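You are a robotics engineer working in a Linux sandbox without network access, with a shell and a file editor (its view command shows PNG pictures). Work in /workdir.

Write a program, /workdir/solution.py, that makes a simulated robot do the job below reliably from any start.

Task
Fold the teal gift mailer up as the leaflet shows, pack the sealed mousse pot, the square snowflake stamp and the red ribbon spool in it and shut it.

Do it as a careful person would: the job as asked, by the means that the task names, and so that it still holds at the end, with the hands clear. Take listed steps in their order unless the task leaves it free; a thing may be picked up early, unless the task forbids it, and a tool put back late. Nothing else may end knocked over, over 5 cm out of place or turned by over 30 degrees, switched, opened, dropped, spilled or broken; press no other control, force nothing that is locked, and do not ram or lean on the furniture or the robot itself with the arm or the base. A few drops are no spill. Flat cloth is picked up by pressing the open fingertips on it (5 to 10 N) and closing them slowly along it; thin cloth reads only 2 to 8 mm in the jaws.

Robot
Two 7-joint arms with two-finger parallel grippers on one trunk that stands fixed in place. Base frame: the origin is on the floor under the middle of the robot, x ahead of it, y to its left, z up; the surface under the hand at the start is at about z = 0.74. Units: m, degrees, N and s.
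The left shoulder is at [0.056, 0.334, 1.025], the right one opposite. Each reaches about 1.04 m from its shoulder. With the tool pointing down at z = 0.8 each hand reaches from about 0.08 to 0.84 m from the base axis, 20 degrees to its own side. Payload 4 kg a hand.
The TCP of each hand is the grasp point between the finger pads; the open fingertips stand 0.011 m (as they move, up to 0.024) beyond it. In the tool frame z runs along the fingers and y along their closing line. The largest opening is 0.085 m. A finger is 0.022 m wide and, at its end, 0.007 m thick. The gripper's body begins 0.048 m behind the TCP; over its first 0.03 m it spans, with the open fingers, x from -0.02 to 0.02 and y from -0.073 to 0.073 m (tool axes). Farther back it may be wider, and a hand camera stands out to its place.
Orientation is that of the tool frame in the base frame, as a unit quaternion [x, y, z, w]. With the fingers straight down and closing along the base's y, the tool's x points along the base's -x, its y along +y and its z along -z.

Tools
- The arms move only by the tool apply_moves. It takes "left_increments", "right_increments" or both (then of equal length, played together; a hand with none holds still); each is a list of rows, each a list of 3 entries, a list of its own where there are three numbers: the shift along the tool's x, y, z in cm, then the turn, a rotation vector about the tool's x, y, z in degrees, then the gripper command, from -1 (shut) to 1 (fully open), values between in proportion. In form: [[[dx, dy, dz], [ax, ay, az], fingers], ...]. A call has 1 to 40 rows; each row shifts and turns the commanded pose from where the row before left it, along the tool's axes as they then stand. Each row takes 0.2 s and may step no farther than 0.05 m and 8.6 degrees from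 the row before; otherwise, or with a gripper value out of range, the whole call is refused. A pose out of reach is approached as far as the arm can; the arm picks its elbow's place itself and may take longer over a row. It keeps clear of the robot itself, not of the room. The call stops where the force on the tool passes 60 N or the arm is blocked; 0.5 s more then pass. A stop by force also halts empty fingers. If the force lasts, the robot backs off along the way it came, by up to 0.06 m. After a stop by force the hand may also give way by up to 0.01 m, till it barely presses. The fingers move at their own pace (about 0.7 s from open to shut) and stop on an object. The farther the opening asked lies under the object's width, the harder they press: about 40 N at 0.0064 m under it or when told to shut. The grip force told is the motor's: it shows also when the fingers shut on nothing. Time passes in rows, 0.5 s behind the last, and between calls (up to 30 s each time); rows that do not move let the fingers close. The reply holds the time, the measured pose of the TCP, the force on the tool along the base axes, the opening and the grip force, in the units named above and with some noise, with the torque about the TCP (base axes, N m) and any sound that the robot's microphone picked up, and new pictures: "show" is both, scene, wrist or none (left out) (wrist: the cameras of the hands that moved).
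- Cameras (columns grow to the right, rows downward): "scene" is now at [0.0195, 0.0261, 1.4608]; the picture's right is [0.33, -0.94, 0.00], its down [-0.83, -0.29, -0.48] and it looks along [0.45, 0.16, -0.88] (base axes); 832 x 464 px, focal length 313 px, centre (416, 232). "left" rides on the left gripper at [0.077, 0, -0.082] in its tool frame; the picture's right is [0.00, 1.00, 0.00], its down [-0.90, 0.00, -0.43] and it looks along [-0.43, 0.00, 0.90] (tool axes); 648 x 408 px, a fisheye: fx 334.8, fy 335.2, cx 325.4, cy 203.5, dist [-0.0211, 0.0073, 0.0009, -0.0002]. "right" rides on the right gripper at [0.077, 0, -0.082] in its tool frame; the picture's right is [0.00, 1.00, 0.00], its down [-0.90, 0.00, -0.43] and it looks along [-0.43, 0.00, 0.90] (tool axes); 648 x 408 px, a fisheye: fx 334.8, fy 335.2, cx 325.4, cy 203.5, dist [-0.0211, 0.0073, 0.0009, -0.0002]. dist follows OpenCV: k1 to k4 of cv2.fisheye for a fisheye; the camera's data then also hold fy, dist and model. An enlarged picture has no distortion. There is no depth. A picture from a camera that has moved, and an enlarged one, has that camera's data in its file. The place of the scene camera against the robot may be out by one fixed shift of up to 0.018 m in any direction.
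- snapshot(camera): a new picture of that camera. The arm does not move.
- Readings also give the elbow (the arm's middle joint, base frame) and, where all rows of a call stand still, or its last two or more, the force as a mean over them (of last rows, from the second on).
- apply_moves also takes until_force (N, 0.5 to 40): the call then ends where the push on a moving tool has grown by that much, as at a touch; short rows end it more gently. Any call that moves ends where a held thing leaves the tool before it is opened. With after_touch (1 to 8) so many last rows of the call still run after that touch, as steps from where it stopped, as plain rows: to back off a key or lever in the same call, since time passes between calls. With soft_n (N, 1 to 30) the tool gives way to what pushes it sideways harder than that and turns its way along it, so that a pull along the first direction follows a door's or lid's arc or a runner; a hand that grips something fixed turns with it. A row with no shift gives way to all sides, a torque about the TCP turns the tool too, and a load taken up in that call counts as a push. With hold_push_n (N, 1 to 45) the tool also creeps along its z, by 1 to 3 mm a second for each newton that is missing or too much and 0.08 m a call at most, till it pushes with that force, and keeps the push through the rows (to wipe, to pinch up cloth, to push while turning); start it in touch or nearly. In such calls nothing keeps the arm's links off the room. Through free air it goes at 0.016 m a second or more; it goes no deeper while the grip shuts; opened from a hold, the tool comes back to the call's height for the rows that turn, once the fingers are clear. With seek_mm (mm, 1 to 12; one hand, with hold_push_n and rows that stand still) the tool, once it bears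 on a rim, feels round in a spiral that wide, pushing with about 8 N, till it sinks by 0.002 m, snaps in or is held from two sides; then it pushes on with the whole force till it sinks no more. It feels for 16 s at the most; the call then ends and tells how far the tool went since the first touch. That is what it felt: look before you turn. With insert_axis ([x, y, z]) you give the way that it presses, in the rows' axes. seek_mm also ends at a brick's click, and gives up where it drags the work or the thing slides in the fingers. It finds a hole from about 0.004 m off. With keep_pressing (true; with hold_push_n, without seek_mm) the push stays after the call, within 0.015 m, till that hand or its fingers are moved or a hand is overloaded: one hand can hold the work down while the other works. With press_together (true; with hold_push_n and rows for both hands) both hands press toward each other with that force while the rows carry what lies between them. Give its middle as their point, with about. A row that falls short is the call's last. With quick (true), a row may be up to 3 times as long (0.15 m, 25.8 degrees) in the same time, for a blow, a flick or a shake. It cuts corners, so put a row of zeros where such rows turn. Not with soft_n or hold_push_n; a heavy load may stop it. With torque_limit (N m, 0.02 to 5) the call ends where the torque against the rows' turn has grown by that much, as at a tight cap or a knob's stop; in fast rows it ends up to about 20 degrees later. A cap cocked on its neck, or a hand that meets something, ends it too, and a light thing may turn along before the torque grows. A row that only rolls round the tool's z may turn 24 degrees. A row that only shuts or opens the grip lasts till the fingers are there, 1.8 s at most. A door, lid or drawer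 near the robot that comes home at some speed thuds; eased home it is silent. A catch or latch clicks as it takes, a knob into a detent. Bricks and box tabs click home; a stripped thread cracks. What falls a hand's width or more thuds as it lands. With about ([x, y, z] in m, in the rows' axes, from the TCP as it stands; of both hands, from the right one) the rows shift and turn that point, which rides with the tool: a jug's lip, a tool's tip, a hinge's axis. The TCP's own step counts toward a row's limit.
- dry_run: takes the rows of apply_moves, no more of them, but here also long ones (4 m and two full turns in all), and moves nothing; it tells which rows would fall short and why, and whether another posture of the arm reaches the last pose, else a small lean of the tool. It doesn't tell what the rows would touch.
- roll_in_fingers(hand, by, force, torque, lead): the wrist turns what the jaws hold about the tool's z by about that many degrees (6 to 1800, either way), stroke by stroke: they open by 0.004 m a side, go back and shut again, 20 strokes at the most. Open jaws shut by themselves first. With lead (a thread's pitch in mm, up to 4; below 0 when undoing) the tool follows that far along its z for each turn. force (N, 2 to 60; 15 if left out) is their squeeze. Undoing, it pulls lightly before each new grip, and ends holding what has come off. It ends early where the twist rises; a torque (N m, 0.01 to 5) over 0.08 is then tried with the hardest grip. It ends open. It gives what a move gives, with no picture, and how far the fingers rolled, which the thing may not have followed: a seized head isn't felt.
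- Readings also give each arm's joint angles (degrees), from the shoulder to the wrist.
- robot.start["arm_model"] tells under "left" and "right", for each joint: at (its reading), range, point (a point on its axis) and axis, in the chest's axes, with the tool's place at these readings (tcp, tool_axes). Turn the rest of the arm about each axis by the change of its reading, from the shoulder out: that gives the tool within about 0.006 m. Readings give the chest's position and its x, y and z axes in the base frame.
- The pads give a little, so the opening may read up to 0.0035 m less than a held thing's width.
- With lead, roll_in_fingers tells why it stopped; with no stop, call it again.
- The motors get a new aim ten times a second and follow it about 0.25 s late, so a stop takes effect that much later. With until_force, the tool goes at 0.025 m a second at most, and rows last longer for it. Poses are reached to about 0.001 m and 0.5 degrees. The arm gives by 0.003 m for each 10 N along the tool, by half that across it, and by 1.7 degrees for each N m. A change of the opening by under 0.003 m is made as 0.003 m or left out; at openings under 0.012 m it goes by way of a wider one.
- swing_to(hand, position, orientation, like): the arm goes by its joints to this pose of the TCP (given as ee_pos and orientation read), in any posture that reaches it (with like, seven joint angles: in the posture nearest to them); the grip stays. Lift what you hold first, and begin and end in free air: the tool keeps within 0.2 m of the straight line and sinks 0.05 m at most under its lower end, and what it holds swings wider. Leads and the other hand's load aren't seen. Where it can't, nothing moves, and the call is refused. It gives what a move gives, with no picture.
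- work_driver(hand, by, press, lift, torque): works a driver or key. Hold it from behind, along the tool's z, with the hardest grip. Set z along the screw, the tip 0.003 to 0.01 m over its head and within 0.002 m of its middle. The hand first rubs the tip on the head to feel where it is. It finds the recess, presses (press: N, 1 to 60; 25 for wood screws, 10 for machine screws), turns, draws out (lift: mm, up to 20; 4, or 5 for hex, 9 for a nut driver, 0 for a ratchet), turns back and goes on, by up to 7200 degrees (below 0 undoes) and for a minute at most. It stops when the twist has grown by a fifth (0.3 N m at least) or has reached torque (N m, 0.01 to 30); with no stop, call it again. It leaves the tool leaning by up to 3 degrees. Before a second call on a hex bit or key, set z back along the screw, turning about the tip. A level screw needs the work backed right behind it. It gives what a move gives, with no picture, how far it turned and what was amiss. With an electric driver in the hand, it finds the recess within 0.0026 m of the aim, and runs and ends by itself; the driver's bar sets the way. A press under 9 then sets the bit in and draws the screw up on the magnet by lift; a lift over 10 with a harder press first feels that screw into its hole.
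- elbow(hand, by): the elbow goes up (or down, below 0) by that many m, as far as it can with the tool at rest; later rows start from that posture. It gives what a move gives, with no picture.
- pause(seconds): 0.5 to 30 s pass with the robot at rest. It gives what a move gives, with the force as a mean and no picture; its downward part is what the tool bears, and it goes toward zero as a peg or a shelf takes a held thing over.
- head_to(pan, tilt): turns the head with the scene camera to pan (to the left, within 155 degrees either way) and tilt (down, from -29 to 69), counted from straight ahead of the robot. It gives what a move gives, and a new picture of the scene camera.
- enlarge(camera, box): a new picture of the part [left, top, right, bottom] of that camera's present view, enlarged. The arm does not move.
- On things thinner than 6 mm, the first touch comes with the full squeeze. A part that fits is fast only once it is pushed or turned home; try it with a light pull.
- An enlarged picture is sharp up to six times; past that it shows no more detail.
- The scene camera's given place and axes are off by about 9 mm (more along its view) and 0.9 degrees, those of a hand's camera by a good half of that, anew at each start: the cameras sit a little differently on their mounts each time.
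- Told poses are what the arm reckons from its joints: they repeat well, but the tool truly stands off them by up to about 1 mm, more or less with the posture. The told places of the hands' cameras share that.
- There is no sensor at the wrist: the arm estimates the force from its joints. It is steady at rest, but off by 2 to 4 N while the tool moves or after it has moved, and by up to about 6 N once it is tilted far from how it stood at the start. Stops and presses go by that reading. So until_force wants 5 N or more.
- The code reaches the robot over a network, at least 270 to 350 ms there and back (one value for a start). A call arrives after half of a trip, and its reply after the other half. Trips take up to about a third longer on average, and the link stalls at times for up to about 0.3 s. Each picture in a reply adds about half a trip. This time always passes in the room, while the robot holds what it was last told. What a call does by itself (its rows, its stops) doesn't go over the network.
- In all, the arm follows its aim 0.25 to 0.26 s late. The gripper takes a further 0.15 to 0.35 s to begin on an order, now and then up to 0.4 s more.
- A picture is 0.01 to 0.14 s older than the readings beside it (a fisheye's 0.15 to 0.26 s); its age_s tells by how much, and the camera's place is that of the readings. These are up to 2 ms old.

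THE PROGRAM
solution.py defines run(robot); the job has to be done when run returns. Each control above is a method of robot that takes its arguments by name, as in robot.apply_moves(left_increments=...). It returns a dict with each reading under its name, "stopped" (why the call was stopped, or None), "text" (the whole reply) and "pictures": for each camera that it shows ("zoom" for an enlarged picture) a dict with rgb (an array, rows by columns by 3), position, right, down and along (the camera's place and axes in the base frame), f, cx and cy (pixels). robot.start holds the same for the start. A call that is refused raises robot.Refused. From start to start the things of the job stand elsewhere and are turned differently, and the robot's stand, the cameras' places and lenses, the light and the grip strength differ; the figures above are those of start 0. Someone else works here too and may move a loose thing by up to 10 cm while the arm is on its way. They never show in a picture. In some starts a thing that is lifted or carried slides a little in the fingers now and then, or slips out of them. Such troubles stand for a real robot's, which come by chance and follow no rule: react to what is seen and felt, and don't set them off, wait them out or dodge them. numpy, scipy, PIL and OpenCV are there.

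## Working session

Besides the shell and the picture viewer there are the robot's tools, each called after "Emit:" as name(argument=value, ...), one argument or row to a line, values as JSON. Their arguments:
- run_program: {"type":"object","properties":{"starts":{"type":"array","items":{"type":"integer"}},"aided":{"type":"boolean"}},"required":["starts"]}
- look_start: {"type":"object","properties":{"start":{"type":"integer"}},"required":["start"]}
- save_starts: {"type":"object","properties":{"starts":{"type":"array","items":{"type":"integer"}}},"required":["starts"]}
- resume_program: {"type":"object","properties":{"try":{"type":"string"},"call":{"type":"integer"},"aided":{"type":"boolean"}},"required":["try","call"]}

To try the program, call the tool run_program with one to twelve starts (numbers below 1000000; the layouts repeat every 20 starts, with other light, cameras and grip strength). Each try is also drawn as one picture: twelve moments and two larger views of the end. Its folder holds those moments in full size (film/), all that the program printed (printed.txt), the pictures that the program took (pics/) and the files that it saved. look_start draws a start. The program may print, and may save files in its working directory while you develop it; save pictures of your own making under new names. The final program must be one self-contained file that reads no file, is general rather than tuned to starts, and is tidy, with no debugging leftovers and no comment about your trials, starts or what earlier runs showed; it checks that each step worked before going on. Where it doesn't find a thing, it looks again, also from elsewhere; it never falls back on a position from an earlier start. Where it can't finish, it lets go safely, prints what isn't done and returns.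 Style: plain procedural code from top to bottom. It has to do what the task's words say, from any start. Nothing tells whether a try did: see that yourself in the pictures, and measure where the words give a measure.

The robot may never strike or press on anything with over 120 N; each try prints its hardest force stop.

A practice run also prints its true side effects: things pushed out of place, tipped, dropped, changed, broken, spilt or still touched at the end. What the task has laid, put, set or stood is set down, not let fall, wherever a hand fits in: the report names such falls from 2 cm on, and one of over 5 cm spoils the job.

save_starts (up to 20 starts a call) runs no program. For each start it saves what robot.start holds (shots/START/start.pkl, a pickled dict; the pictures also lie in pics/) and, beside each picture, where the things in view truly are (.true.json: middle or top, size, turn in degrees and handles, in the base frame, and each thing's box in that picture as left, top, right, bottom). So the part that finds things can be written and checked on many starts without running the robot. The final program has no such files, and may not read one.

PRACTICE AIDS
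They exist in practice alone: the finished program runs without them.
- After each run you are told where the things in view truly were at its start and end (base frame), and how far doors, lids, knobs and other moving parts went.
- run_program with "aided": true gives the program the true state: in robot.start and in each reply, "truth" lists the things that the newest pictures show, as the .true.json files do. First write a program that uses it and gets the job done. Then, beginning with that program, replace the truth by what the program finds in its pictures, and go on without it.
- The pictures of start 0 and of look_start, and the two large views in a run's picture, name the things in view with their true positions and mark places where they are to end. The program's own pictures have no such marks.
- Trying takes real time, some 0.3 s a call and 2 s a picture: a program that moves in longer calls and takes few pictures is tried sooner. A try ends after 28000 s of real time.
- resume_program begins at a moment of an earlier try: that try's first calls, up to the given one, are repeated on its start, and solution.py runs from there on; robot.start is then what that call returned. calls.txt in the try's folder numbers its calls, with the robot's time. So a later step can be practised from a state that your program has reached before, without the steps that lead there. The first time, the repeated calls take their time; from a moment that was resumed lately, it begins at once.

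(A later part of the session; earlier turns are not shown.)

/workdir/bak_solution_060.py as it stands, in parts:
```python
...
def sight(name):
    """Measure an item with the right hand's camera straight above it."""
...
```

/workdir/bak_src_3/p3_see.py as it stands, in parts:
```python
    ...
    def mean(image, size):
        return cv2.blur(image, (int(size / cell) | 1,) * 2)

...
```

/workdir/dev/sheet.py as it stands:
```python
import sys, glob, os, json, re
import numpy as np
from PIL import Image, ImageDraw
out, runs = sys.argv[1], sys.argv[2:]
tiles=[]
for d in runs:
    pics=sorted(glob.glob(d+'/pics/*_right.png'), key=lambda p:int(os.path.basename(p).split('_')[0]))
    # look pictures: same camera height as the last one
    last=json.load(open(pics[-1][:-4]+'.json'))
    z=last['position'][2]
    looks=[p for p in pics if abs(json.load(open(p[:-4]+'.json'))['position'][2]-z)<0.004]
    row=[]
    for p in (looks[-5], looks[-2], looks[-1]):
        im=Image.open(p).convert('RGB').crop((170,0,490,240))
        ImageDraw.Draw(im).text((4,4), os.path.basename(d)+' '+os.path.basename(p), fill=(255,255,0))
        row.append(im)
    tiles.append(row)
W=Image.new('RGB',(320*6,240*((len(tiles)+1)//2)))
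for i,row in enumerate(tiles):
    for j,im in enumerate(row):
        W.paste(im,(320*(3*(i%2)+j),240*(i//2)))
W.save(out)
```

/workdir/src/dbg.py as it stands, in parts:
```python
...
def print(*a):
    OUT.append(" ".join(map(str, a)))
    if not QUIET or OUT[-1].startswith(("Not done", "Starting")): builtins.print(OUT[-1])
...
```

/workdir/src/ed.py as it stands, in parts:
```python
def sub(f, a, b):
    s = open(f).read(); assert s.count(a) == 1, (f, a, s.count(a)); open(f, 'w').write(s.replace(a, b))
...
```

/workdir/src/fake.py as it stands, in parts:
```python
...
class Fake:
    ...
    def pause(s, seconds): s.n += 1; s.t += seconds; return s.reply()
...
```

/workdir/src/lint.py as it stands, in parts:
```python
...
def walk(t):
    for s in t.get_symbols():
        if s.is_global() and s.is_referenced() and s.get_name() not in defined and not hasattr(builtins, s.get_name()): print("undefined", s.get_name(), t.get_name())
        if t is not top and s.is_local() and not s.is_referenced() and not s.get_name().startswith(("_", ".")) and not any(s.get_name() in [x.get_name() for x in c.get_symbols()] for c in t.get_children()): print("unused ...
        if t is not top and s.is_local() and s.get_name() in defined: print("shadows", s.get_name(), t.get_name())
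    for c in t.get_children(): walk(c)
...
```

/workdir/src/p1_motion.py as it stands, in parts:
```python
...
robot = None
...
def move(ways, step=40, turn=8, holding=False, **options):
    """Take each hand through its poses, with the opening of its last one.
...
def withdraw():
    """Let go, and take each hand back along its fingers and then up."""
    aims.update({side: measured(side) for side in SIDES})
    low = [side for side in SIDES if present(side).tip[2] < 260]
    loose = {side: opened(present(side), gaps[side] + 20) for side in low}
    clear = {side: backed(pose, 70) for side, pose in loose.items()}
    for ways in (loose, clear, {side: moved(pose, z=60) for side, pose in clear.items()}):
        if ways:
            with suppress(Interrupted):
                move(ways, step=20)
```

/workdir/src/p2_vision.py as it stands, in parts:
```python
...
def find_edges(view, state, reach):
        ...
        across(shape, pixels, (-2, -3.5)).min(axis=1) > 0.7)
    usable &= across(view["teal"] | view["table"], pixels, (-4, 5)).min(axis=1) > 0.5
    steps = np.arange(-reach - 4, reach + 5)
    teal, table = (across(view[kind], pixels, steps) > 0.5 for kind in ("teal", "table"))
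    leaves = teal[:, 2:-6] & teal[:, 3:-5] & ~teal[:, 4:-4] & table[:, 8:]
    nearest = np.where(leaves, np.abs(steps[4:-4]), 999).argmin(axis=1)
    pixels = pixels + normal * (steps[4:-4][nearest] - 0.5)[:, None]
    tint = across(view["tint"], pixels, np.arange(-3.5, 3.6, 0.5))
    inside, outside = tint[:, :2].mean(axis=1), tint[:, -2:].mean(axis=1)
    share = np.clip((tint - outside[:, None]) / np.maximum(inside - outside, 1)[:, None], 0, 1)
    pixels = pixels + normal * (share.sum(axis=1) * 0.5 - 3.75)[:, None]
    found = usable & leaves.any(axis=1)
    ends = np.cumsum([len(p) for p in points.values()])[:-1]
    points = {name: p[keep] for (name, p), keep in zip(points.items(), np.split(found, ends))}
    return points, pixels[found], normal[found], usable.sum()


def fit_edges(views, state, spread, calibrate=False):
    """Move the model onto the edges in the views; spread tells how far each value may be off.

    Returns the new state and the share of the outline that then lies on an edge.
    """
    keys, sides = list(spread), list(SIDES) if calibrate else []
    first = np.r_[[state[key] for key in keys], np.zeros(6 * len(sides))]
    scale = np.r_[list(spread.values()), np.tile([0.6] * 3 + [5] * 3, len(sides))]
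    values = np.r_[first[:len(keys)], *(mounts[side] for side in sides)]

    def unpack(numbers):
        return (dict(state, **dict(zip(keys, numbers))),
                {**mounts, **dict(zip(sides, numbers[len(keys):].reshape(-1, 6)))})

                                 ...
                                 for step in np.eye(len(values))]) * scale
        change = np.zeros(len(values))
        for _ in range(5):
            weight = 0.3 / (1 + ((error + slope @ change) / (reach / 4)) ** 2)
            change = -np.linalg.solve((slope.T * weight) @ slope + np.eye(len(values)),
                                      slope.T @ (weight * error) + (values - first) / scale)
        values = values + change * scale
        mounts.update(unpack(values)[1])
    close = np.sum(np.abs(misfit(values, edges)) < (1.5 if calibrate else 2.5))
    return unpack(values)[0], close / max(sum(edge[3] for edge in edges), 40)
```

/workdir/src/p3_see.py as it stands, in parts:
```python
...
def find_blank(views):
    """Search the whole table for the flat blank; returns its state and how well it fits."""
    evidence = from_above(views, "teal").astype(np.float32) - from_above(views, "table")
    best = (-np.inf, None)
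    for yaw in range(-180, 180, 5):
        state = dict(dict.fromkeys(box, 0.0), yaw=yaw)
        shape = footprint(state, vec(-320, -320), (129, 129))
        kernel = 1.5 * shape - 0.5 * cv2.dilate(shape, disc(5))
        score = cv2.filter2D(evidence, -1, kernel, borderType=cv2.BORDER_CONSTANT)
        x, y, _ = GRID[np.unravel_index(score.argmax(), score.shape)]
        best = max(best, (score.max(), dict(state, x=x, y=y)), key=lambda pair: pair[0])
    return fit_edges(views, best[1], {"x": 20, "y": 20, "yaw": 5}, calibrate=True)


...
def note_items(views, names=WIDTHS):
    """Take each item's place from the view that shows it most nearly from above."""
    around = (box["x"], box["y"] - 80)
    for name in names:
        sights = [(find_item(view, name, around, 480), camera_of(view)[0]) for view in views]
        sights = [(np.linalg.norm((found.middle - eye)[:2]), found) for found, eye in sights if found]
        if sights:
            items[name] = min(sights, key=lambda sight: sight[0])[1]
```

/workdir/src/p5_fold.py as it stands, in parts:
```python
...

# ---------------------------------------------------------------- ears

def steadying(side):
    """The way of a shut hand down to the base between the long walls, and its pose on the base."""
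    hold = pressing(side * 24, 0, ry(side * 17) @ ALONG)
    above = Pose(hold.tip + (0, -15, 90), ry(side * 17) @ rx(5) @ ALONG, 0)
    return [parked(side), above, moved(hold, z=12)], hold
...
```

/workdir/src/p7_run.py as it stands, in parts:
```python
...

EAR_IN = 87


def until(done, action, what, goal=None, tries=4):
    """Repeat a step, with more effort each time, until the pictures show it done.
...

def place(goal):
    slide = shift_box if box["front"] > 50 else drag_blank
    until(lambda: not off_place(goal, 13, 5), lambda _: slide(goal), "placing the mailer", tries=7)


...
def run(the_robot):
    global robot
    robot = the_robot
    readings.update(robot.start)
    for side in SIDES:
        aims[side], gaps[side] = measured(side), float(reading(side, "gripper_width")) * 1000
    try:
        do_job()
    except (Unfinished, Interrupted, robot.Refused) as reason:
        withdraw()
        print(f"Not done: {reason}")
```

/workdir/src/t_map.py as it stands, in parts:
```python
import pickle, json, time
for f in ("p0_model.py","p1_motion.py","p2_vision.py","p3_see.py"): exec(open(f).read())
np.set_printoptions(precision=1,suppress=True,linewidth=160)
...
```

View /tmp/sheet060.png

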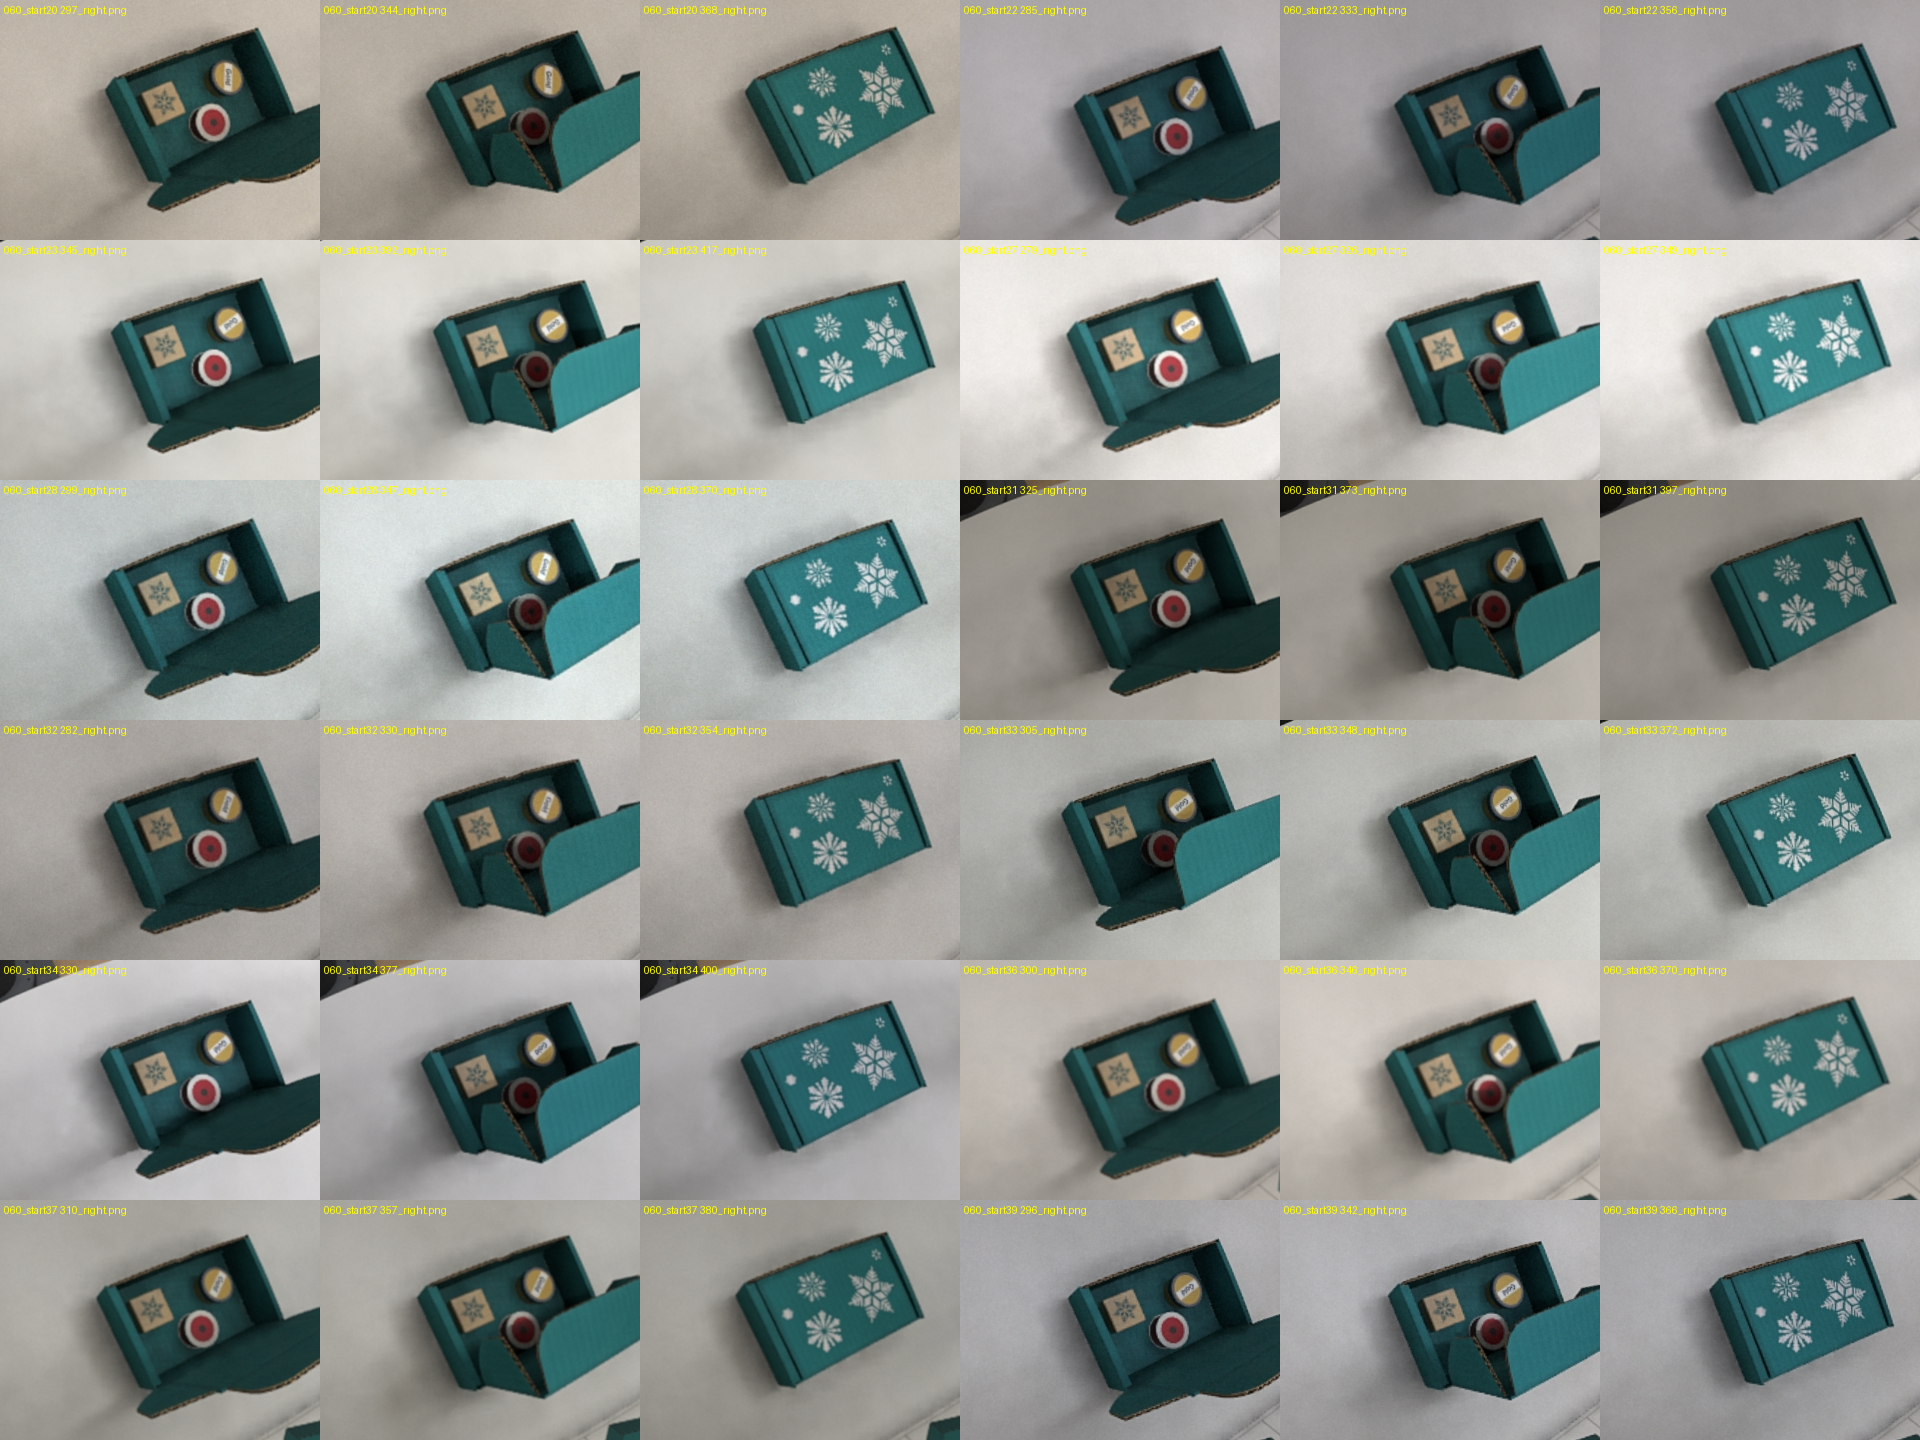

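```bash
cd /workdir; head -5 runs/060_start20/calls.txt | cut -c1-250; for s in 20 23 34 37 22; do echo "== $s"; grep -n "" runs/060_start$s/calls.txt | sed -n '200,275p' | cut -c1-110 | awk 'NR%1==0' > /tmp/c$s.txt; done; cat /tmp/c20.txt
```

```text
1 2.8 s swing_to
2 4.2 s swing_to
3 5.8 s apply_moves
4 6.1 s snapshot
5 6.6 s snapshot
== 20
== 23
== 34
== 37
== 22
200:200 434.1 s apply_moves
201:201 435.8 s apply_moves
202:202 436.1 s snapshot
203:203 436.7 s snapshot
204:204 440.4 s apply_moves
205:205 440.8 s snapshot
206:206 444.0 s apply_moves
207:207 444.3 s snapshot
208:208 447.1 s apply_moves
209:209 448.6 s apply_moves
210:210 450.2 s apply_moves
211:211 451.7 s apply_moves
212:212 453.4 s apply_moves
213:213 455.0 s apply_moves
214:214 457.3 s apply_moves
215:215 457.6 s snapshot
216:216 458.1 s snapshot
217:217 462.1 s apply_moves
218:218 462.5 s snapshot
219:219 465.7 s apply_moves
220:220 466.0 s snapshot
221:221 468.9 s apply_moves
222:222 470.4 s apply_moves
223:223 474.8 s apply_moves
224:224 478.0 s apply_moves
225:225 479.6 s apply_moves
226:226 481.7 s apply_moves
227:227 484.2 s apply_moves
228:228 484.5 s snapshot
229:229 485.0 s snapshot
230:230 488.8 s apply_moves
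231:231 489.1 s snapshot
232:232 493.2 s apply_moves
233:233 493.5 s snapshot
234:234 496.3 s apply_moves
235:235 497.9 s apply_moves
236:236 501.4 s apply_moves
237:237 504.7 s apply_moves
238:238 506.2 s apply_moves
239:239 508.3 s apply_moves
240:240 510.3 s apply_moves
241:241 510.6 s snapshot
242:242 511.1 s snapshot
243:243 514.9 s apply_moves
244:244 515.2 s snapshot
245:245 518.8 s apply_moves
246:246 519.1 s snapshot
247:247 522.0 s apply_moves
248:248 523.5 s apply_moves
249:249 528.1 s apply_moves
250:250 531.3 s apply_moves
251:251 532.9 s apply_moves
252:252 534.9 s apply_moves
253:253 537.0 s apply_moves
254:254 537.4 s snapshot
255:255 537.9 s snapshot
256:256 543.5 s apply_moves
257:257 543.8 s snapshot
258:258 544.4 s snapshot
259:259 547.6 s apply_moves
260:260 549.3 s apply_moves
261:261 553.3 s apply_moves
262:262 561.1 s pause
263:263 563.7 s apply_moves
264:264 565.5 s apply_moves
265:265 567.9 s apply_moves
266:266 570.6 s elbow
267:267 573.4 s apply_moves
268:268 573.7 s snapshot
269:269 574.2 s snapshot
270:270 579.7 s apply_moves
271:271 580.0 s snapshot
272:272 580.5 s snapshot
273:273 582.7 s apply_moves
274:274 584.3 s apply_moves
275:275 585.3 s apply_moves
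```

```bash
cd /workdir && cat src/dbg.py; ls runs/058_start3 runs/058_start9; grep -n "grip\|pick\|left the" runs/058_start9/trace.txt | head -30 | cut -c1-200
```

```text
# ======== dev only
import pickle, sys, os, inspect
np.set_printoptions(precision=1, suppress=True, linewidth=200)
TRUTH = {}; LOG = []; NCALL = [0]
CHEAT = False
import builtins
OUT = []; QUIET = True
def print(*a):
    OUT.append(" ".join(map(str, a)))
    if not QUIET or OUT[-1].startswith(("Not done", "Starting")): builtins.print(OUT[-1])
TN = {"front wall": "front", "back wall": "back", "tuck flap": "tuck", "lid": "lid"}
for _n in SIDE.values(): TN.update({f"{_n} front ear": f"{_n} front ear", f"{_n} back ear": f"{_n} back ear", f"{_n} outer wall": f"{_n} outer", f"{_n} wall top": f"{_n} top", f"{_n} inner wall": f"{_n} inner", f"{_n} lid wing": f"{_n} wing"})
ITN = {POT: "sealed mousse pot", STAMP: "square snowflake stamp", SPOOL: "red ribbon spool"}
def ab(n): return {"front": "F", "back": "B", "tuck": "T"}.get(n) or (n[0].upper() + "".join(w[0] for w in n.split()[1:]) if " " in n else n)
def note(r):
    for t in r.get("truth") or []: TRUTH[t["name"].replace("teal gift mailer ", "")] = dict(t, at=r.get("t", readings.get("t")))
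    for k, t in TRUTH.items():
        if "pivot" not in t and "centre" in t and (k in ITN.values() or k == "teal gift mailer"): HIST.setdefault(k, []).append((NCALL[0], t["at"], t["centre"], t.get("yaw"), t.get("tilt")))
HIST = {}
_call = call
def call(tool, **k):
    NCALL[0] += 1; r = _call(tool, **k); note(r); ELB.append(round(reading(1, "elbow")[1] * 1000))
    if tool == "apply_moves":
        if r["stopped"] and ("left the tool" not in r["stopped"] or "pack" in [f.function for f in inspect.stack()[:5]]): print("  !stop", NCALL[0], r["stopped"][:90])
        for l in r["text"].splitlines():
            if "heard" in l or "short" in l: print("  ", NCALL[0], l[:150])
    for l in r["text"].splitlines():
        if "heard" in l and tool != "apply_moves": print("  ", NCALL[0], l[:150])
    if tool in ("apply_moves", "pause"):
        fs = [f.function for f in inspect.stack(0)[1:8]]; TR.append(next((f for f in fs if f not in ("move", "wait", "<lambda>")), "")[:11] + trace(k))
        if any(f in TRACE for f in fs): print(TR[-1])
    return r
TRACE = (); WAS = {}; WAS2 = {}; ELB = []; TR = []
def true_state():
    m = TRUTH["teal gift mailer"]; c = np.array(m["centre"][:2]) * 1000; R = rz(m["yaw"])[:2, :2]
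    A, b = [[1, 0, 0], [0, 1, 0], [0, 0, 100]], [0, 0, 0]
    for n, l in {"front wall": (0, -56.5), "back wall": (0, 56.5), "left outer wall": (-93.2, 0), "right outer wall": (93.2, 0)}.items():
        if n in TRUTH and TRUTH[n]["at"] == m["at"]:
            v = R @ l; A += [[1, 0, -v[1]], [0, 1, v[0]]]; b += list(np.array(TRUTH[n]["pivot"][:2]) * 1000 - c - v)
    d = np.linalg.lstsq(np.array(A, float), np.array(b), rcond=None)[0]
    s = dict(x=c[0] + d[0], y=c[1] + d[1], yaw=m["yaw"] + np.degrees(d[2]))
    s.update({TN[n]: t["now"] for n, t in TRUTH.items() if n in TN and t["at"] >= readings["t"] - 1.5})
    return s
def changes(WAS=WAS):
    s = true_state(); out = [f"{ab(k)}={v:.0f}" for k, v in s.items() if abs(v - WAS.get(k, 0)) > 1.6]
    WAS.update({k: v for k, v in s.items() if abs(v - WAS.get(k, 0)) > 1.6}); return " ".join(out)
def trace(k):
    out = f"  {NCALL[0]}" + (" STOP " + readings["stopped"][:70] if readings.get("stopped") else "")
    for s in SIDES:
        if f"{SIDE[s]}_increments" in k or "seconds" in k:
            p, R = measured(s); w = float(reading(s, "gripper_width")) * 1000
            out += f" {SIDE[s][0]}{to_box(p + R[:, 2] * beyond_tcp(w)).round(1)} F{(reading(s, 'force') @ rz(box['yaw'])).round()} w{w:.1f}/{float(reading(s, 'grip_force')):.0f}".replace(". ", " ").replace(".]", "]")
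    if TRUTH:
        out += " | " + changes(WAS2)
        for n, t in ITN.items():
            if t in TRUTH and np.linalg.norm(np.subtract(TRUTH[t]["centre"], WAS2.get(n, 0))) > 0.0015:
                WAS2[n] = TRUTH[t]["centre"]; out += f" {n[:3]}{to_box(np.array(WAS2[n]) * 1000).round()}t{TRUTH[t].get('tilt')}"
    return re.sub(" +", " ", out)
def packv(v): return {k: (cv2.imencode(".png", v["raw"])[1] if k == "raw" else v[k]) for k in ("raw", "side", "position", "right", "down", "along", "f", "fy", "cx", "cy", "dist")}
_view_of = view_of
SHOT = []
def view_of(side, picture):
    v = _view_of(side, picture); SHOT.append(packv(dict(v, raw=picture["rgb"]))); return v
def log(kind, **k):
    LOG.append(dict(kind=kind, call=NCALL[0], t=readings["t"], views=list(SHOT), box=dict(box), mounts=dict(mounts), room=dict(room), items={k: tuple(v) for k, v in items.items()}, truth=true_state() if TRUTH else None,
                    titems={n: TRUTH.get(t) for n, t in ITN.items()}, aims=dict(aims), gaps=dict(gaps), q={s: reading(s, "joint angles") for s in SIDES}, **k)); SHOT.clear()
def errs():
    if not TRUTH:
        out = " ".join(f"{ab(k)}={v:.0f}" for k, v in box.items() if abs(v - WAS.get(k, 0)) > 2.5); WAS.update({k: v for k, v in box.items() if abs(v - WAS.get(k, 0)) > 2.5}); return out
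    s = true_state()
    return changes() + f" err[{box['x'] - s['x']:.1f} {box['y'] - s['y']:.1f} {wrapped(box['yaw'] - s['yaw']):.1f}] " + " ".join(f"{ab(k)}{box[k] - v:+.0f}" for k, v in s.items() if k in FOLDS and abs(box[k] - v) > 3.5)
def stage(): return next((f.function for f in inspect.stack()[2:] if f.function not in ("look", "<lambda>", "approach", "locate")), "")
_locate = locate
def locate(views, changed=()):
    prior = dict(box); ok = _locate(views, changed)
    print(f"[{NCALL[0]} t{readings['t']:.0f}] {stage()} {'' if ok else 'FAILED'}", errs(), f"el{min(ELB)}" if ELB and min(ELB) < -400 else ""); ELB.clear()
    if CHEAT and TRUTH:
        s = true_state(); bad = {k: v for k, v in s.items() if abs(wrapped(box[k] - v)) > (13 if k.endswith(("top", "inner")) else 7 if k in FOLDS else 4.5)}
        if bad or not ok: print("   CHEAT", list(bad)); box.update(s); ok = True
    log("look", prior=prior, changed=list(changed), stage=stage()); return ok
_approach = approach
def approach(ways, *a, **k):
    try: return _approach(ways, *a, **k)
    finally: log("approach", stage=stage())
_find_blank = find_blank
def find_blank(views):
    s, q = _find_blank(views); keep = dict(box); box.update(s); print(f"[{NCALL[0]} t{readings['t']:.0f}] blank {q:.2f}", errs()); log("blank"); box.update(keep); return s, q
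_calibrate = calibrate
def calibrate():
    _calibrate(); print("calibrated", errs(), mounts[1], mounts[-1]); log("calibrate")
_find_item = find_item
def find_item(view, name, around, radius):
    r = _find_item(view, name, around, radius)
    if radius < 300:
        t = TRUTH.get(ITN[name])
        print("  ", name[:5], r and (r[0] - np.array(t["centre"]) * 1000 if t else r[0])[:2], r and t and name == STAMP and round(wrapped(r[1] - t["yaw"], 90)) or "", "LYING" * bool(r and r[2]), t and (to_box(np.array(t["centre"]) * 1000), t["tilt"])); log("item", name=name, around=around)
    return r
_work_place = work_place
def work_place():
    g = _work_place(); print("edge", room["edge"], "goal", g["x"], g["y"], {k[:5]: v[0][:2] for k, v in items.items()}); log("goal", goal={k: float(v) for k, v in g.items()}); return g
_run = run
def run(r):
    note(r.start); readings.update(r.start)
    try: _run(r)
    finally: open("out.txt", "w").write("\n".join(OUT) + "\n"); open("trace.txt", "w").write("\n".join(TR) + "\n"); pickle.dump(LOG, open("log.pkl", "wb")); pickle.dump(HIST, open("hist.pkl", "wb"))
_pack = pack
def pack(name):
    try: _pack(name)
    finally:
        t = TRUTH.get(ITN[name]); print("   packed", name[:5], name in items and to_box(items[name][0])[:2], t and (to_box(np.array(t["centre"]) * 1000), t["tilt"]))
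runs/058_start3:
calls.txt
film
film.png
hist.pkl
log.pkl
out.txt
pics
printed.txt
solution.py
trace.txt

runs/058_start9:
calls.txt
film
film.png
hist.pkl
log.pkl
out.txt
pics
printed.txt
solution.py
trace.txt
7:drag_blank 15 STOP stopped in row 3 (left hand): the held thing left the tool; the comman l[-156.8 47.2 20.9] F[-1 -1 0] w85.1/0 | 
103:roll_in 150 STOP stopped in row 5 (right hand): the held thing left the tool; the comma r[74.7 -2.5 42 ] F[ 0 -0 0] w44.5/0 | Ro=87 Rbe=90 Ri=48 Rt=66
108:roll_in 155 STOP stopped in row 3 (right hand): the held thing left the tool; the comma r[87.1 -2.6 18.7] F[1 0 0] w10.4/13 | y=199 Ro=90 Ri=120
145:press_tabs 196 STOP stopped in row 1 (left hand): the held thing left the tool; the comman l[-88.3 35.8 26.2] F[-1 -1 -1] w9.7/1 | Lt=78 Li=102
162:pick 219 r[239.8 24.8 55 ] F[-1 0 -2] w64.0/0 | 
163:pick 221 r[240.6 24.2 10.3] F[-1 2 0] w64.0/0 | 
164:pick 222 r[240.6 24.3 11.5] F[-1 2 -1] w40.1/18 | 
171:pick 232 r[265.9 -53 56.1] F[-0 -1 -1] w69.9/0 | 
172:pick 234 r[266.4 -53.6 10.7] F[ 0 -0 -1] w69.9/0 | 
173:pick 235 r[266.8 -53.3 11.5] F[ 0 0 -1] w44.5/13 | 
174:carry 236 STOP stopped in row 3 (right hand): the held thing left the tool; the comma r[265.9 -53.4 78.5] F[-1 1 -0] w42.8/0 | mou[263. -52. 13.]t0
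180:pick 245 r[263.5 -51.1 55.8] F[-2 1 -0] w70.5/0 | 
181:pick 247 r[262.7 -52.5 11.3] F[-1 0 -2] w70.5/0 | 
182:pick 248 r[262.9 -52.9 11.3] F[-1 -0 -0] w42.8/29 | 
183:carry 249 STOP stopped in row 1 (right hand): the held thing left the tool; the comma r[262.6 -52.8 32.8] F[-0 0 -1] w43.5/1 | 
189:pick 258 r[263.2 -51.7 56.5] F[-2 0 -1] w70.5/0 | 
190:pick 260 r[264.2 -52.4 11.2] F[-2 1 -1] w70.5/0 | 
191:pick 261 r[264.5 -51.9 10.9] F[-1 1 -3] w43.5/1 | 
192:pick 262 r[264.5 -51.9 11.1] F[-1 1 -3] w42.8/9 | 
199:pick 272 r[291.7 138 56.4] F[-2 -0 -2] w68.0/0 | 
200:pick 274 r[294.1 138.5 10.6] F[-1 0 -3] w68.0/0 | 
201:pick 275 r[294.2 138.6 11 ] F[ 0 1 -2] w44.1/17 | rib[294. 137. 12.]t0
242:shut_lid 335 STOP stopped in row 1 (left hand): the held thing left the tool; the comman l[ -0.2 -15.5 96.4] F[-0 -2 4] w47.1/2 | lid=50 T=117
```

```bash
cd /workdir && ls -l --time-style=full-iso runs/060_start20/solution.py runs/060_start*/film.png | awk '{print $6,$7,$9}' | cut -c1-80; for s in 20 23 34 37; do echo "== $s"; awk '{printf "%s:%s%s ", $1, substr($4,1,1), ""}' runs/060_start$s/calls.txt | grep -o "[0-9]*:s [0-9]*:a [0-9]*:s \([0-9]*:[ae] \)*" | head -3; done; sed -n 1000,1052p solution.py; cat src/ed.py
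```

```text
1970-01-01 00:00:00.000000000 runs/060_start20/film.png
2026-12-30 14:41:29.214547857 runs/060_start20/solution.py
1970-01-01 00:00:00.000000000 runs/060_start22/film.png
1970-01-01 00:00:00.000000000 runs/060_start23/film.png
1970-01-01 00:00:00.000000000 runs/060_start27/film.png
1970-01-01 00:00:00.000000000 runs/060_start28/film.png
1970-01-01 00:00:00.000000000 runs/060_start31/film.png
1970-01-01 00:00:00.000000000 runs/060_start32/film.png
1970-01-01 00:00:00.000000000 runs/060_start33/film.png
1970-01-01 00:00:00.000000000 runs/060_start34/film.png
1970-01-01 00:00:00.000000000 runs/060_start36/film.png
1970-01-01 00:00:00.000000000 runs/060_start37/film.png
1970-01-01 00:00:00.000000000 runs/060_start39/film.png
== 20
2:s 3:a 4:s 
5:s 6:a 7:s 
8:s 9:a 10:s 
== 23
2:s 3:a 4:s 
5:s 6:a 7:s 
8:s 9:a 10:s 
== 34
2:s 3:a 4:s 
5:s 6:a 7:s 
8:s 9:a 10:s 
== 37
2:s 3:a 4:s 
5:s 6:a 7:s 
8:s 9:a 10:s 

def raise_curled(side):
    """Take a side wall that has sprung open again between the fingers, and stand it up."""
    def around(angle, spare):
        pose = rolling(side, 90, 105, np.interp(angle, (50, 90), (10, 27)), 37)
        return turned(opened(pose, pose.gap + spare), ry(side * (90 - angle)), vec(side * 93.2, 0, CARD / 2))

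    raised = max(box[f"{SIDE[side]} outer"], 50)
    hold_front(side, around(raised, 18))
    set_front_upright(side)
    move({side: [around(angle, 0) for angle in np.linspace(raised, 90, 6)]}, step=6, turn=4)


def roll_in(side):
    """From 150 degrees on the inner finger slides upward, which lifts the tabs over the base."""
    for roll, lean, reach in ((105, 27, 37), (120, 15, 40), (135, 0, 45), (150, -8, 47), (160, -5, 45),
                              (170, 0, 43), (180, 2, 42)):
        move({side: rolling(side, 90, roll, lean, reach)}, step=3, turn=2)


def press_tabs(side):
    """Pinch the double wall lightly and press its top with the palm until the tabs click."""
    def leaning(z, gap):
        return Pose(vec(side * 89.8, 37, z), rx(48) @ ALONG, gap)

    move({side: opened(present(side), 13.5)})
    move({side: [astride_side(side, 24, 13.5), leaning(27, 13.5)]}, step=5, turn=5)
    gap = 8.8
    for _ in range(10):
        move({side: leaning(27, gap)})
        squeeze = reading(side, "grip_force")
        if 2 < squeeze < 10:    # a harder pinch keeps the inner wall from sliding down
            for z in range(18, -13, -3):
                if "click" not in sounds and reading(side, "force")[2] < 42:
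                    move({side: leaning(z, gap)}, step=3)
            move({side: leaning(27, gap)}, step=5)
        if "click" in sounds:
            return
        gap += 0.25 if squeeze > 10 else -0.2
        move({side: leaning(27, 13.5)})


def fold_side(side, effort):
    """Raise a side flap over the ears, roll its inner wall into the box and press its tabs home."""
    name = SIDE[side]
    sounds.clear()
    if not rolled[side]:
        raise_flap(side, effort)
        roll_in(side)
    elif box[f"{name} outer"] < 82:
        raise_curled(side)
        roll_in(side)
    else:
def sub(f, a, b):
    s = open(f).read(); assert s.count(a) == 1, (f, a, s.count(a)); open(f, 'w').write(s.replace(a, b))
def between(f, a, b, new):
    s = open(f).read(); i = s.index(a); j = s.index(b, i + 1) if b else len(s); open(f, 'w').write(s[:i] + new + s[j:])
```

```bash
cd /workdir && for s in 20 23 34 37; do echo "== $s"; awk '$1>195 && $1<300 {printf "%s%s ", $1, substr($4,1,1)}' runs/060_start$s/calls.txt; echo; done; python3 - <<'E'
import ast
src=open('/workdir/solution.py').read()
t=ast.parse(src)
top={n.name for n in t.body if isinstance(n,ast.FunctionDef)}
glob=set()
for n in t.body:
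    if isinstance(n,ast.Assign):
        for x in ast.walk(n.targets[0]):
            if isinstance(x,ast.Name): glob.add(x.id)
for f in t.body:
    if isinstance(f,ast.FunctionDef):
        loc=set()
        for x in ast.walk(f):
            if isinstance(x,ast.Name) and isinstance(x.ctx,ast.Store): loc.add(x.id)
            if isinstance(x,ast.arg): loc.add(x.arg)
            if isinstance(x,ast.FunctionDef) and x is not f: loc.add(x.name)
        s=loc&(top|glob)
        if s: print(f.name,s)
used={x.id for x in ast.walk(t) if isinstance(x,ast.Name) and isinstance(x.ctx,ast.Load)}
print('unused',(top|glob)-used)
E
```

```text
== 20
196a 197a 198a 199a 200a 201a 202s 203s 204a 205s 206a 207s 208a 209a 210a 211a 212a 213a 214a 215s 216s 217a 218s 219a 220s 221a 222a 223a 224a 225a 226a 227a 228s 229s 230a 231s 232a 233s 234a 235a 236a 237a 238a 239a 240a 241s 242s 243a 244s 245a 246s 247a 248a 249a 250a 251a 252a 253a 254s 255s 256a 257s 258s 259a 260a 261a 262p 263a 264a 265a 266e 267a 268s 269s 270a 271s 272s 273a 274a 275a 276a 277p 278a 279a 280e 281a 282e 283a 284s 285s 286a 287s 288s 289a 290a 291a 292a 293p 294a 295a 296a 297a 298s 299s 
== 23
196a 197a 198a 199a 200a 201a 202a 203a 204a 205a 206a 207s 208s 209a 210s 211s 212a 213a 214a 215a 216a 217a 218a 219a 220a 221a 222a 223a 224a 225a 226a 227a 228a 229a 230a 231a 232a 233a 234a 235a 236a 237s 238s 239a 240s 241a 242s 243a 244a 245a 246a 247a 248a 249a 250s 251s 252a 253s 254a 255s 256a 257a 258a 259a 260a 261a 262a 263s 264s 265a 266s 267a 268s 269a 270a 271a 272a 273s 274s 275a 276s 277a 278s 279e 280a 281a 282a 283a 284a 285a 286a 287s 288s 289a 290s 291a 292s 293a 294a 295a 296a 297a 298a 299a 
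== 34
196a 197a 198a 199s 200s 201a 202s 203s 204a 205a 206a 207a 208a 209a 210a 211a 212a 213a 214a 215a 216a 217a 218a 219a 220a 221a 222a 223a 224a 225a 226a 227a 228a 229a 230a 231s 232s 233a 234s 235a 236s 237a 238a 239a 240a 241a 242a 243a 244s 245s 246a 247s 248a 249s 250a 251a 252a 253a 254a 255a 256a 257a 258s 259s 260a 261s 262a 263s 264a 265a 266a 267a 268a 269a 270a 271s 272s 273a 274s 275a 276s 277a 278a 279a 280a 281a 282a 283a 284s 285s 286a 287s 288s 289a 290a 291a 292p 293a 294a 295a 296e 297a 298s 299s 
== 37
196a 197a 198a 199a 200a 201a 202a 203a 204a 205s 206s 207a 208s 209a 210a 211a 212a 213a 214a 215s 216s 217a 218s 219a 220s 221a 222a 223a 224a 225a 226a 227a 228s 229s 230a 231s 232a 233s 234a 235a 236a 237a 238a 239a 240a 241s 242s 243a 244s 245a 246s 247a 248a 249a 250a 251a 252a 253a 254s 255s 256a 257s 258a 259s 260a 261a 262a 263a 264a 265a 266a 267s 268s 269a 270s 271s 272a 273a 274a 275p 276a 277a 278a 279a 280s 281s 282a 283s 284s 285e 286a 287a 288a 289a 290p 291a 292a 293e 294a 295e 296a 297s 298s 299a 
present {'place'}
find_edges {'inside'}
fit_edges {'calibrate'}
note_items {'sight'}
take_posture {'place'}
best_grasp {'place'}
slide_home {'place'}
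run {'robot'}
unused {'run'}
```

```bash
cd /workdir && cp -r src bak_src_4 && cd src && cat > /tmp/e1.py <<'E'
from ed import sub
import re
sub('p2_vision.py', 'inside, outside = tint[:, :2].mean(axis=1), tint[:, -2:].mean(axis=1)', 'on_card, on_table = tint[:, :2].mean(axis=1), tint[:, -2:].mean(axis=1)')
sub('p2_vision.py', 'np.clip((tint - outside[:, None]) / np.maximum(inside - outside, 1)[:, None], 0, 1)', 'np.clip((tint - on_table[:, None]) / np.maximum(on_card - on_table, 1)[:, None], 0, 1)')
sub('p2_vision.py', 'spread, calibrate=False)', 'spread, with_mounts=False)')
sub('p2_vision.py', 'if calibrate else []', 'if with_mounts else []')
sub('p2_vision.py', '1.5 if calibrate else 2.5', '1.5 if with_mounts else 2.5')
sub('p3_see.py', 'calibrate=True', 'with_mounts=True')
sub('p4_look.py', 'calibrate=True', 'with_mounts=True')
sub('p3_see.py', 'key=lambda sight: sight[0]', 'key=lambda pair: pair[0]')
sub('p7_run.py', 'def place(goal):', 'def bring_to(goal):')
s=open('p7_run.py').read(); s=re.sub(r'(?<![\w.])place\(goal\)', 'bring_to(goal)', s); open('p7_run.py','w').write(s)
sub('p7_run.py', 'EAR_IN = 87\n\n\n', '')
sub('p5_fold.py', '---- ears\n\n', '---- ears\n\nEAR_IN = 87\n\n\n')
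sub('p1_motion.py', '            with suppress(Interrupted):\n                move(ways, step=20)', '            with suppress(Interrupted, robot.Refused):\n                move(ways, step=20)')
sub('p7_run.py', 'print(f"Not done: {reason}")', 'print(f"The mailer is not packed and shut. Stopped at: {reason}")')
E
PYTHONPATH=.:$PYTHONPATH python3 /tmp/e1.py && sed -i 's/("Not done", "Starting")/("The mailer is not", "Starting")/' dbg.py && grep -n "calibrate=\|[^_a-z]place(" *.py | head; sh b.sh final; cd ..; diff bak_solution_060.py solution.py; awk 'length>110' solution.py | wc -l
cp solution.py /tmp/final.py
cat > solution.py <<'E'
def run(robot):
    s = robot.start
    print({k: s[k] for k in s if k.startswith("right_") and ("grip" in k or "ee_pos" in k or "force" in k)})
    r = robot.pause(seconds=0.5)
    print({k: r[k] for k in r if k.startswith("right_") and ("grip" in k)})
E
```

```text
331c331
<             with suppress(Interrupted):
---
>             with suppress(Interrupted, robot.Refused):
436,437c436,437
<     inside, outside = tint[:, :2].mean(axis=1), tint[:, -2:].mean(axis=1)
<     share = np.clip((tint - outside[:, None]) / np.maximum(inside - outside, 1)[:, None], 0, 1)
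---
>     on_card, on_table = tint[:, :2].mean(axis=1), tint[:, -2:].mean(axis=1)
>     share = np.clip((tint - on_table[:, None]) / np.maximum(on_card - on_table, 1)[:, None], 0, 1)
445c445
< def fit_edges(views, state, spread, calibrate=False):
---
> def fit_edges(views, state, spread, with_mounts=False):
450c450
<     keys, sides = list(spread), list(SIDES) if calibrate else []
---
>     keys, sides = list(spread), list(SIDES) if with_mounts else []
477c477
<     close = np.sum(np.abs(misfit(values, edges)) < (1.5 if calibrate else 2.5))
---
>     close = np.sum(np.abs(misfit(values, edges)) < (1.5 if with_mounts else 2.5))
549c549
<     return fit_edges(views, best[1], {"x": 20, "y": 20, "yaw": 5}, calibrate=True)
---
>     return fit_edges(views, best[1], {"x": 20, "y": 20, "yaw": 5}, with_mounts=True)
627c627
<             items[name] = min(sights, key=lambda sight: sight[0])[1]
---
>             items[name] = min(sights, key=lambda pair: pair[0])[1]
721c721
<         state, share = fit_edges(views, box, {"x": 20, "y": 20, "yaw": 5}, calibrate=True)
---
>         state, share = fit_edges(views, box, {"x": 20, "y": 20, "yaw": 5}, with_mounts=True)
884a885,887
> EAR_IN = 87
> 
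> 
1347,1349d1349
< EAR_IN = 87
< 
< 
1360c1360
<             place(goal)
---
>             bring_to(goal)
1372c1372
< def place(goal):
---
> def bring_to(goal):
1395c1395
<     place(goal)
---
>     bring_to(goal)
1427c1427
<         print(f"Not done: {reason}")
---
>         print(f"The mailer is not packed and shut. Stopped at: {reason}")
0
```

Emit:
resume_program(
  try="060_start20",
  call=209,
)

```text
start 20: the program ran to its end; ended at 450 s after 1 calls; force stops 0; side effects: sampler pot is still touched; picture: runs/061_start20/film.png
truly, at the start (base frame, m): teal gift mailer middle [0.5, 0.276, 0.741], turned -126.0 degrees; sealed mousse pot middle [0.328, -0.098, 0.752], turned -55.0 degrees; teal gift mailer inside top [0.503, 0.274, 0.743], turned -126.0 degrees; square snowflake stamp middle [0.423, -0.084, 0.752], turned -82.0 degrees; red ribbon spool middle [0.553, -0.12, 0.751], turned -77.0 degrees; teal gift mailer front wall middle [0.431, 0.326, 0.741], turned to 0.0 degrees (shut 90.0, open 0.0); teal gift mailer right front ear middle [0.365, 0.232, 0.741], turned to -0.0 degrees (shut 90.0, open 0.0); teal gift mailer left front ear middle [0.498, 0.418, 0.741], turned to -0.0 degrees (shut 90.0, open 0.0); teal gift mailer right outer wall middle [0.429, 0.177, 0.741], turned to -0.0 degrees (shut 90.0, open 0.0); teal gift mailer left outer wall middle [0.571, 0.376, 0.741], turned to -0.0 degrees (shut 90.0, open 0.0); teal gift mailer back wall middle [0.57, 0.226, 0.741], turned to -0.0 degrees (shut 90.0, open 0.0); teal gift mailer right wall top middle [0.41, 0.15, 0.741], turned to 0.0 degrees (shut 90.0, open 0.0); teal gift mailer right inner wall middle [0.391, 0.124, 0.741], turned to 0.0 degrees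 (shut 90.0, open 0.0); teal gift mailer right lid wing middle [0.578, 0.093, 0.741], turned to 0.0 degrees (shut 90.0, open 0.0); teal gift mailer left wall top middle [0.59, 0.402, 0.741], turned to 0.0 degrees (shut 90.0, open 0.0); teal gift mailer right back ear middle [0.502, 0.134, 0.741], turned to 0.0 degrees (shut 90.0, open 0.0)
truly, at the end (base frame, m): teal gift mailer middle [0.532, 0.154, 0.741], turned -90.0 degrees; sealed mousse pot middle [0.328, -0.099, 0.753], turned -55.0 degrees; teal gift mailer inside top [0.536, 0.154, 0.743], turned -90.0 degrees; square snowflake stamp middle [0.423, -0.084, 0.752], turned -82.0 degrees; red ribbon spool middle [0.553, -0.12, 0.751], turned -77.0 degrees; teal gift mailer left lid wing middle [0.589, 0.257, 0.855], turned to 1.3 degrees (shut 90.0, open 0.0); teal gift mailer tuck flap middle [0.59, 0.154, 0.935], turned to 0.1 degrees (shut 90.0, open 0.0); teal gift mailer right front ear middle [0.501, 0.064, 0.769], turned to 89.5 degrees (shut 90.0, open 0.0); teal gift mailer left wall top middle [0.532, 0.244, 0.8], turned to 80.3 degrees (shut 90.0, open 0.0); teal gift mailer lid middle [0.59, 0.154, 0.854], turned to 0.2 degrees (shut 90.0, open 0.0); teal gift mailer right outer wall middle [0.532, 0.06, 0.771], turned to 89.6 degrees (shut 90.0, open 0.0); teal gift mailer right wall top middle [0.532, 0.064, 0.8], turned to 80.6 degrees (shut 90.0, open 0.0); teal gift mailer right inner wall middle [0.532, 0.067, 0.772], turned to 98.6 degrees (shut 90.0, open 0.0); teal gift mailer left back ear middle [0.564, 0.244, 0.769], turned to 89.5 degrees (shut 90.0, open 0.0); teal gift mailer left outer wall middle [0.532, 0.247, 0.771], turned to 89.6 degrees (shut 90.0, open 0.0); teal gift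 mailer left inner wall middle [0.532, 0.24, 0.772], turned to 98.9 degrees (shut 90.0, open 0.0)
truly, parts that move: teal gift mailer front wall turns from 90 (shut) to 0 (open) degrees: 0 at the start, 0 to 138.7 on the way, 90.5 at the end; teal gift mailer right front ear turns from 90 (shut) to 0 (open) degrees: -0 at the start, -8.1 to 157.4 on the way, 89.5 at the end; teal gift mailer left front ear turns from 90 (shut) to 0 (open) degrees: -0 at the start, -8.1 to 163.1 on the way, 89.5 at the end; teal gift mailer right outer wall turns from 90 (shut) to 0 (open) degrees: -0 at the start, -0 to 90.5 on the way, 89.6 at the end; teal gift mailer left outer wall turns from 90 (shut) to 0 (open) degrees: -0 at the start, -0 to 90.4 on the way, 89.6 at the end; teal gift mailer back wall turns from 90 (shut) to 0 (open) degrees: -0 at the start, -0 to 92 on the way, 89.4 at the end; teal gift mailer right wall top turns from 90 (shut) to 0 (open) degrees: 0 at the start, 0 to 81.6 on the way, 80.6 at the end; teal gift mailer right inner wall turns from 90 (shut) to 0 (open) degrees: 0 at the start, 0 to 123.2 on the way, 98.6 at the end
{'right_ee_pos': [0.3275, -0.099, 0.7736], 'right_force': [-2.0, 0.1, 1.6], 'right_gripper_width': 0.0448, 'right_grip_force': 10.7}
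{'right_gripper_width': 0.046, 'right_grip_force': 0.0}
```

```bash
cd /workdir && cp /tmp/final.py solution.py && wc -l solution.py
```

```text
1427 solution.py
```

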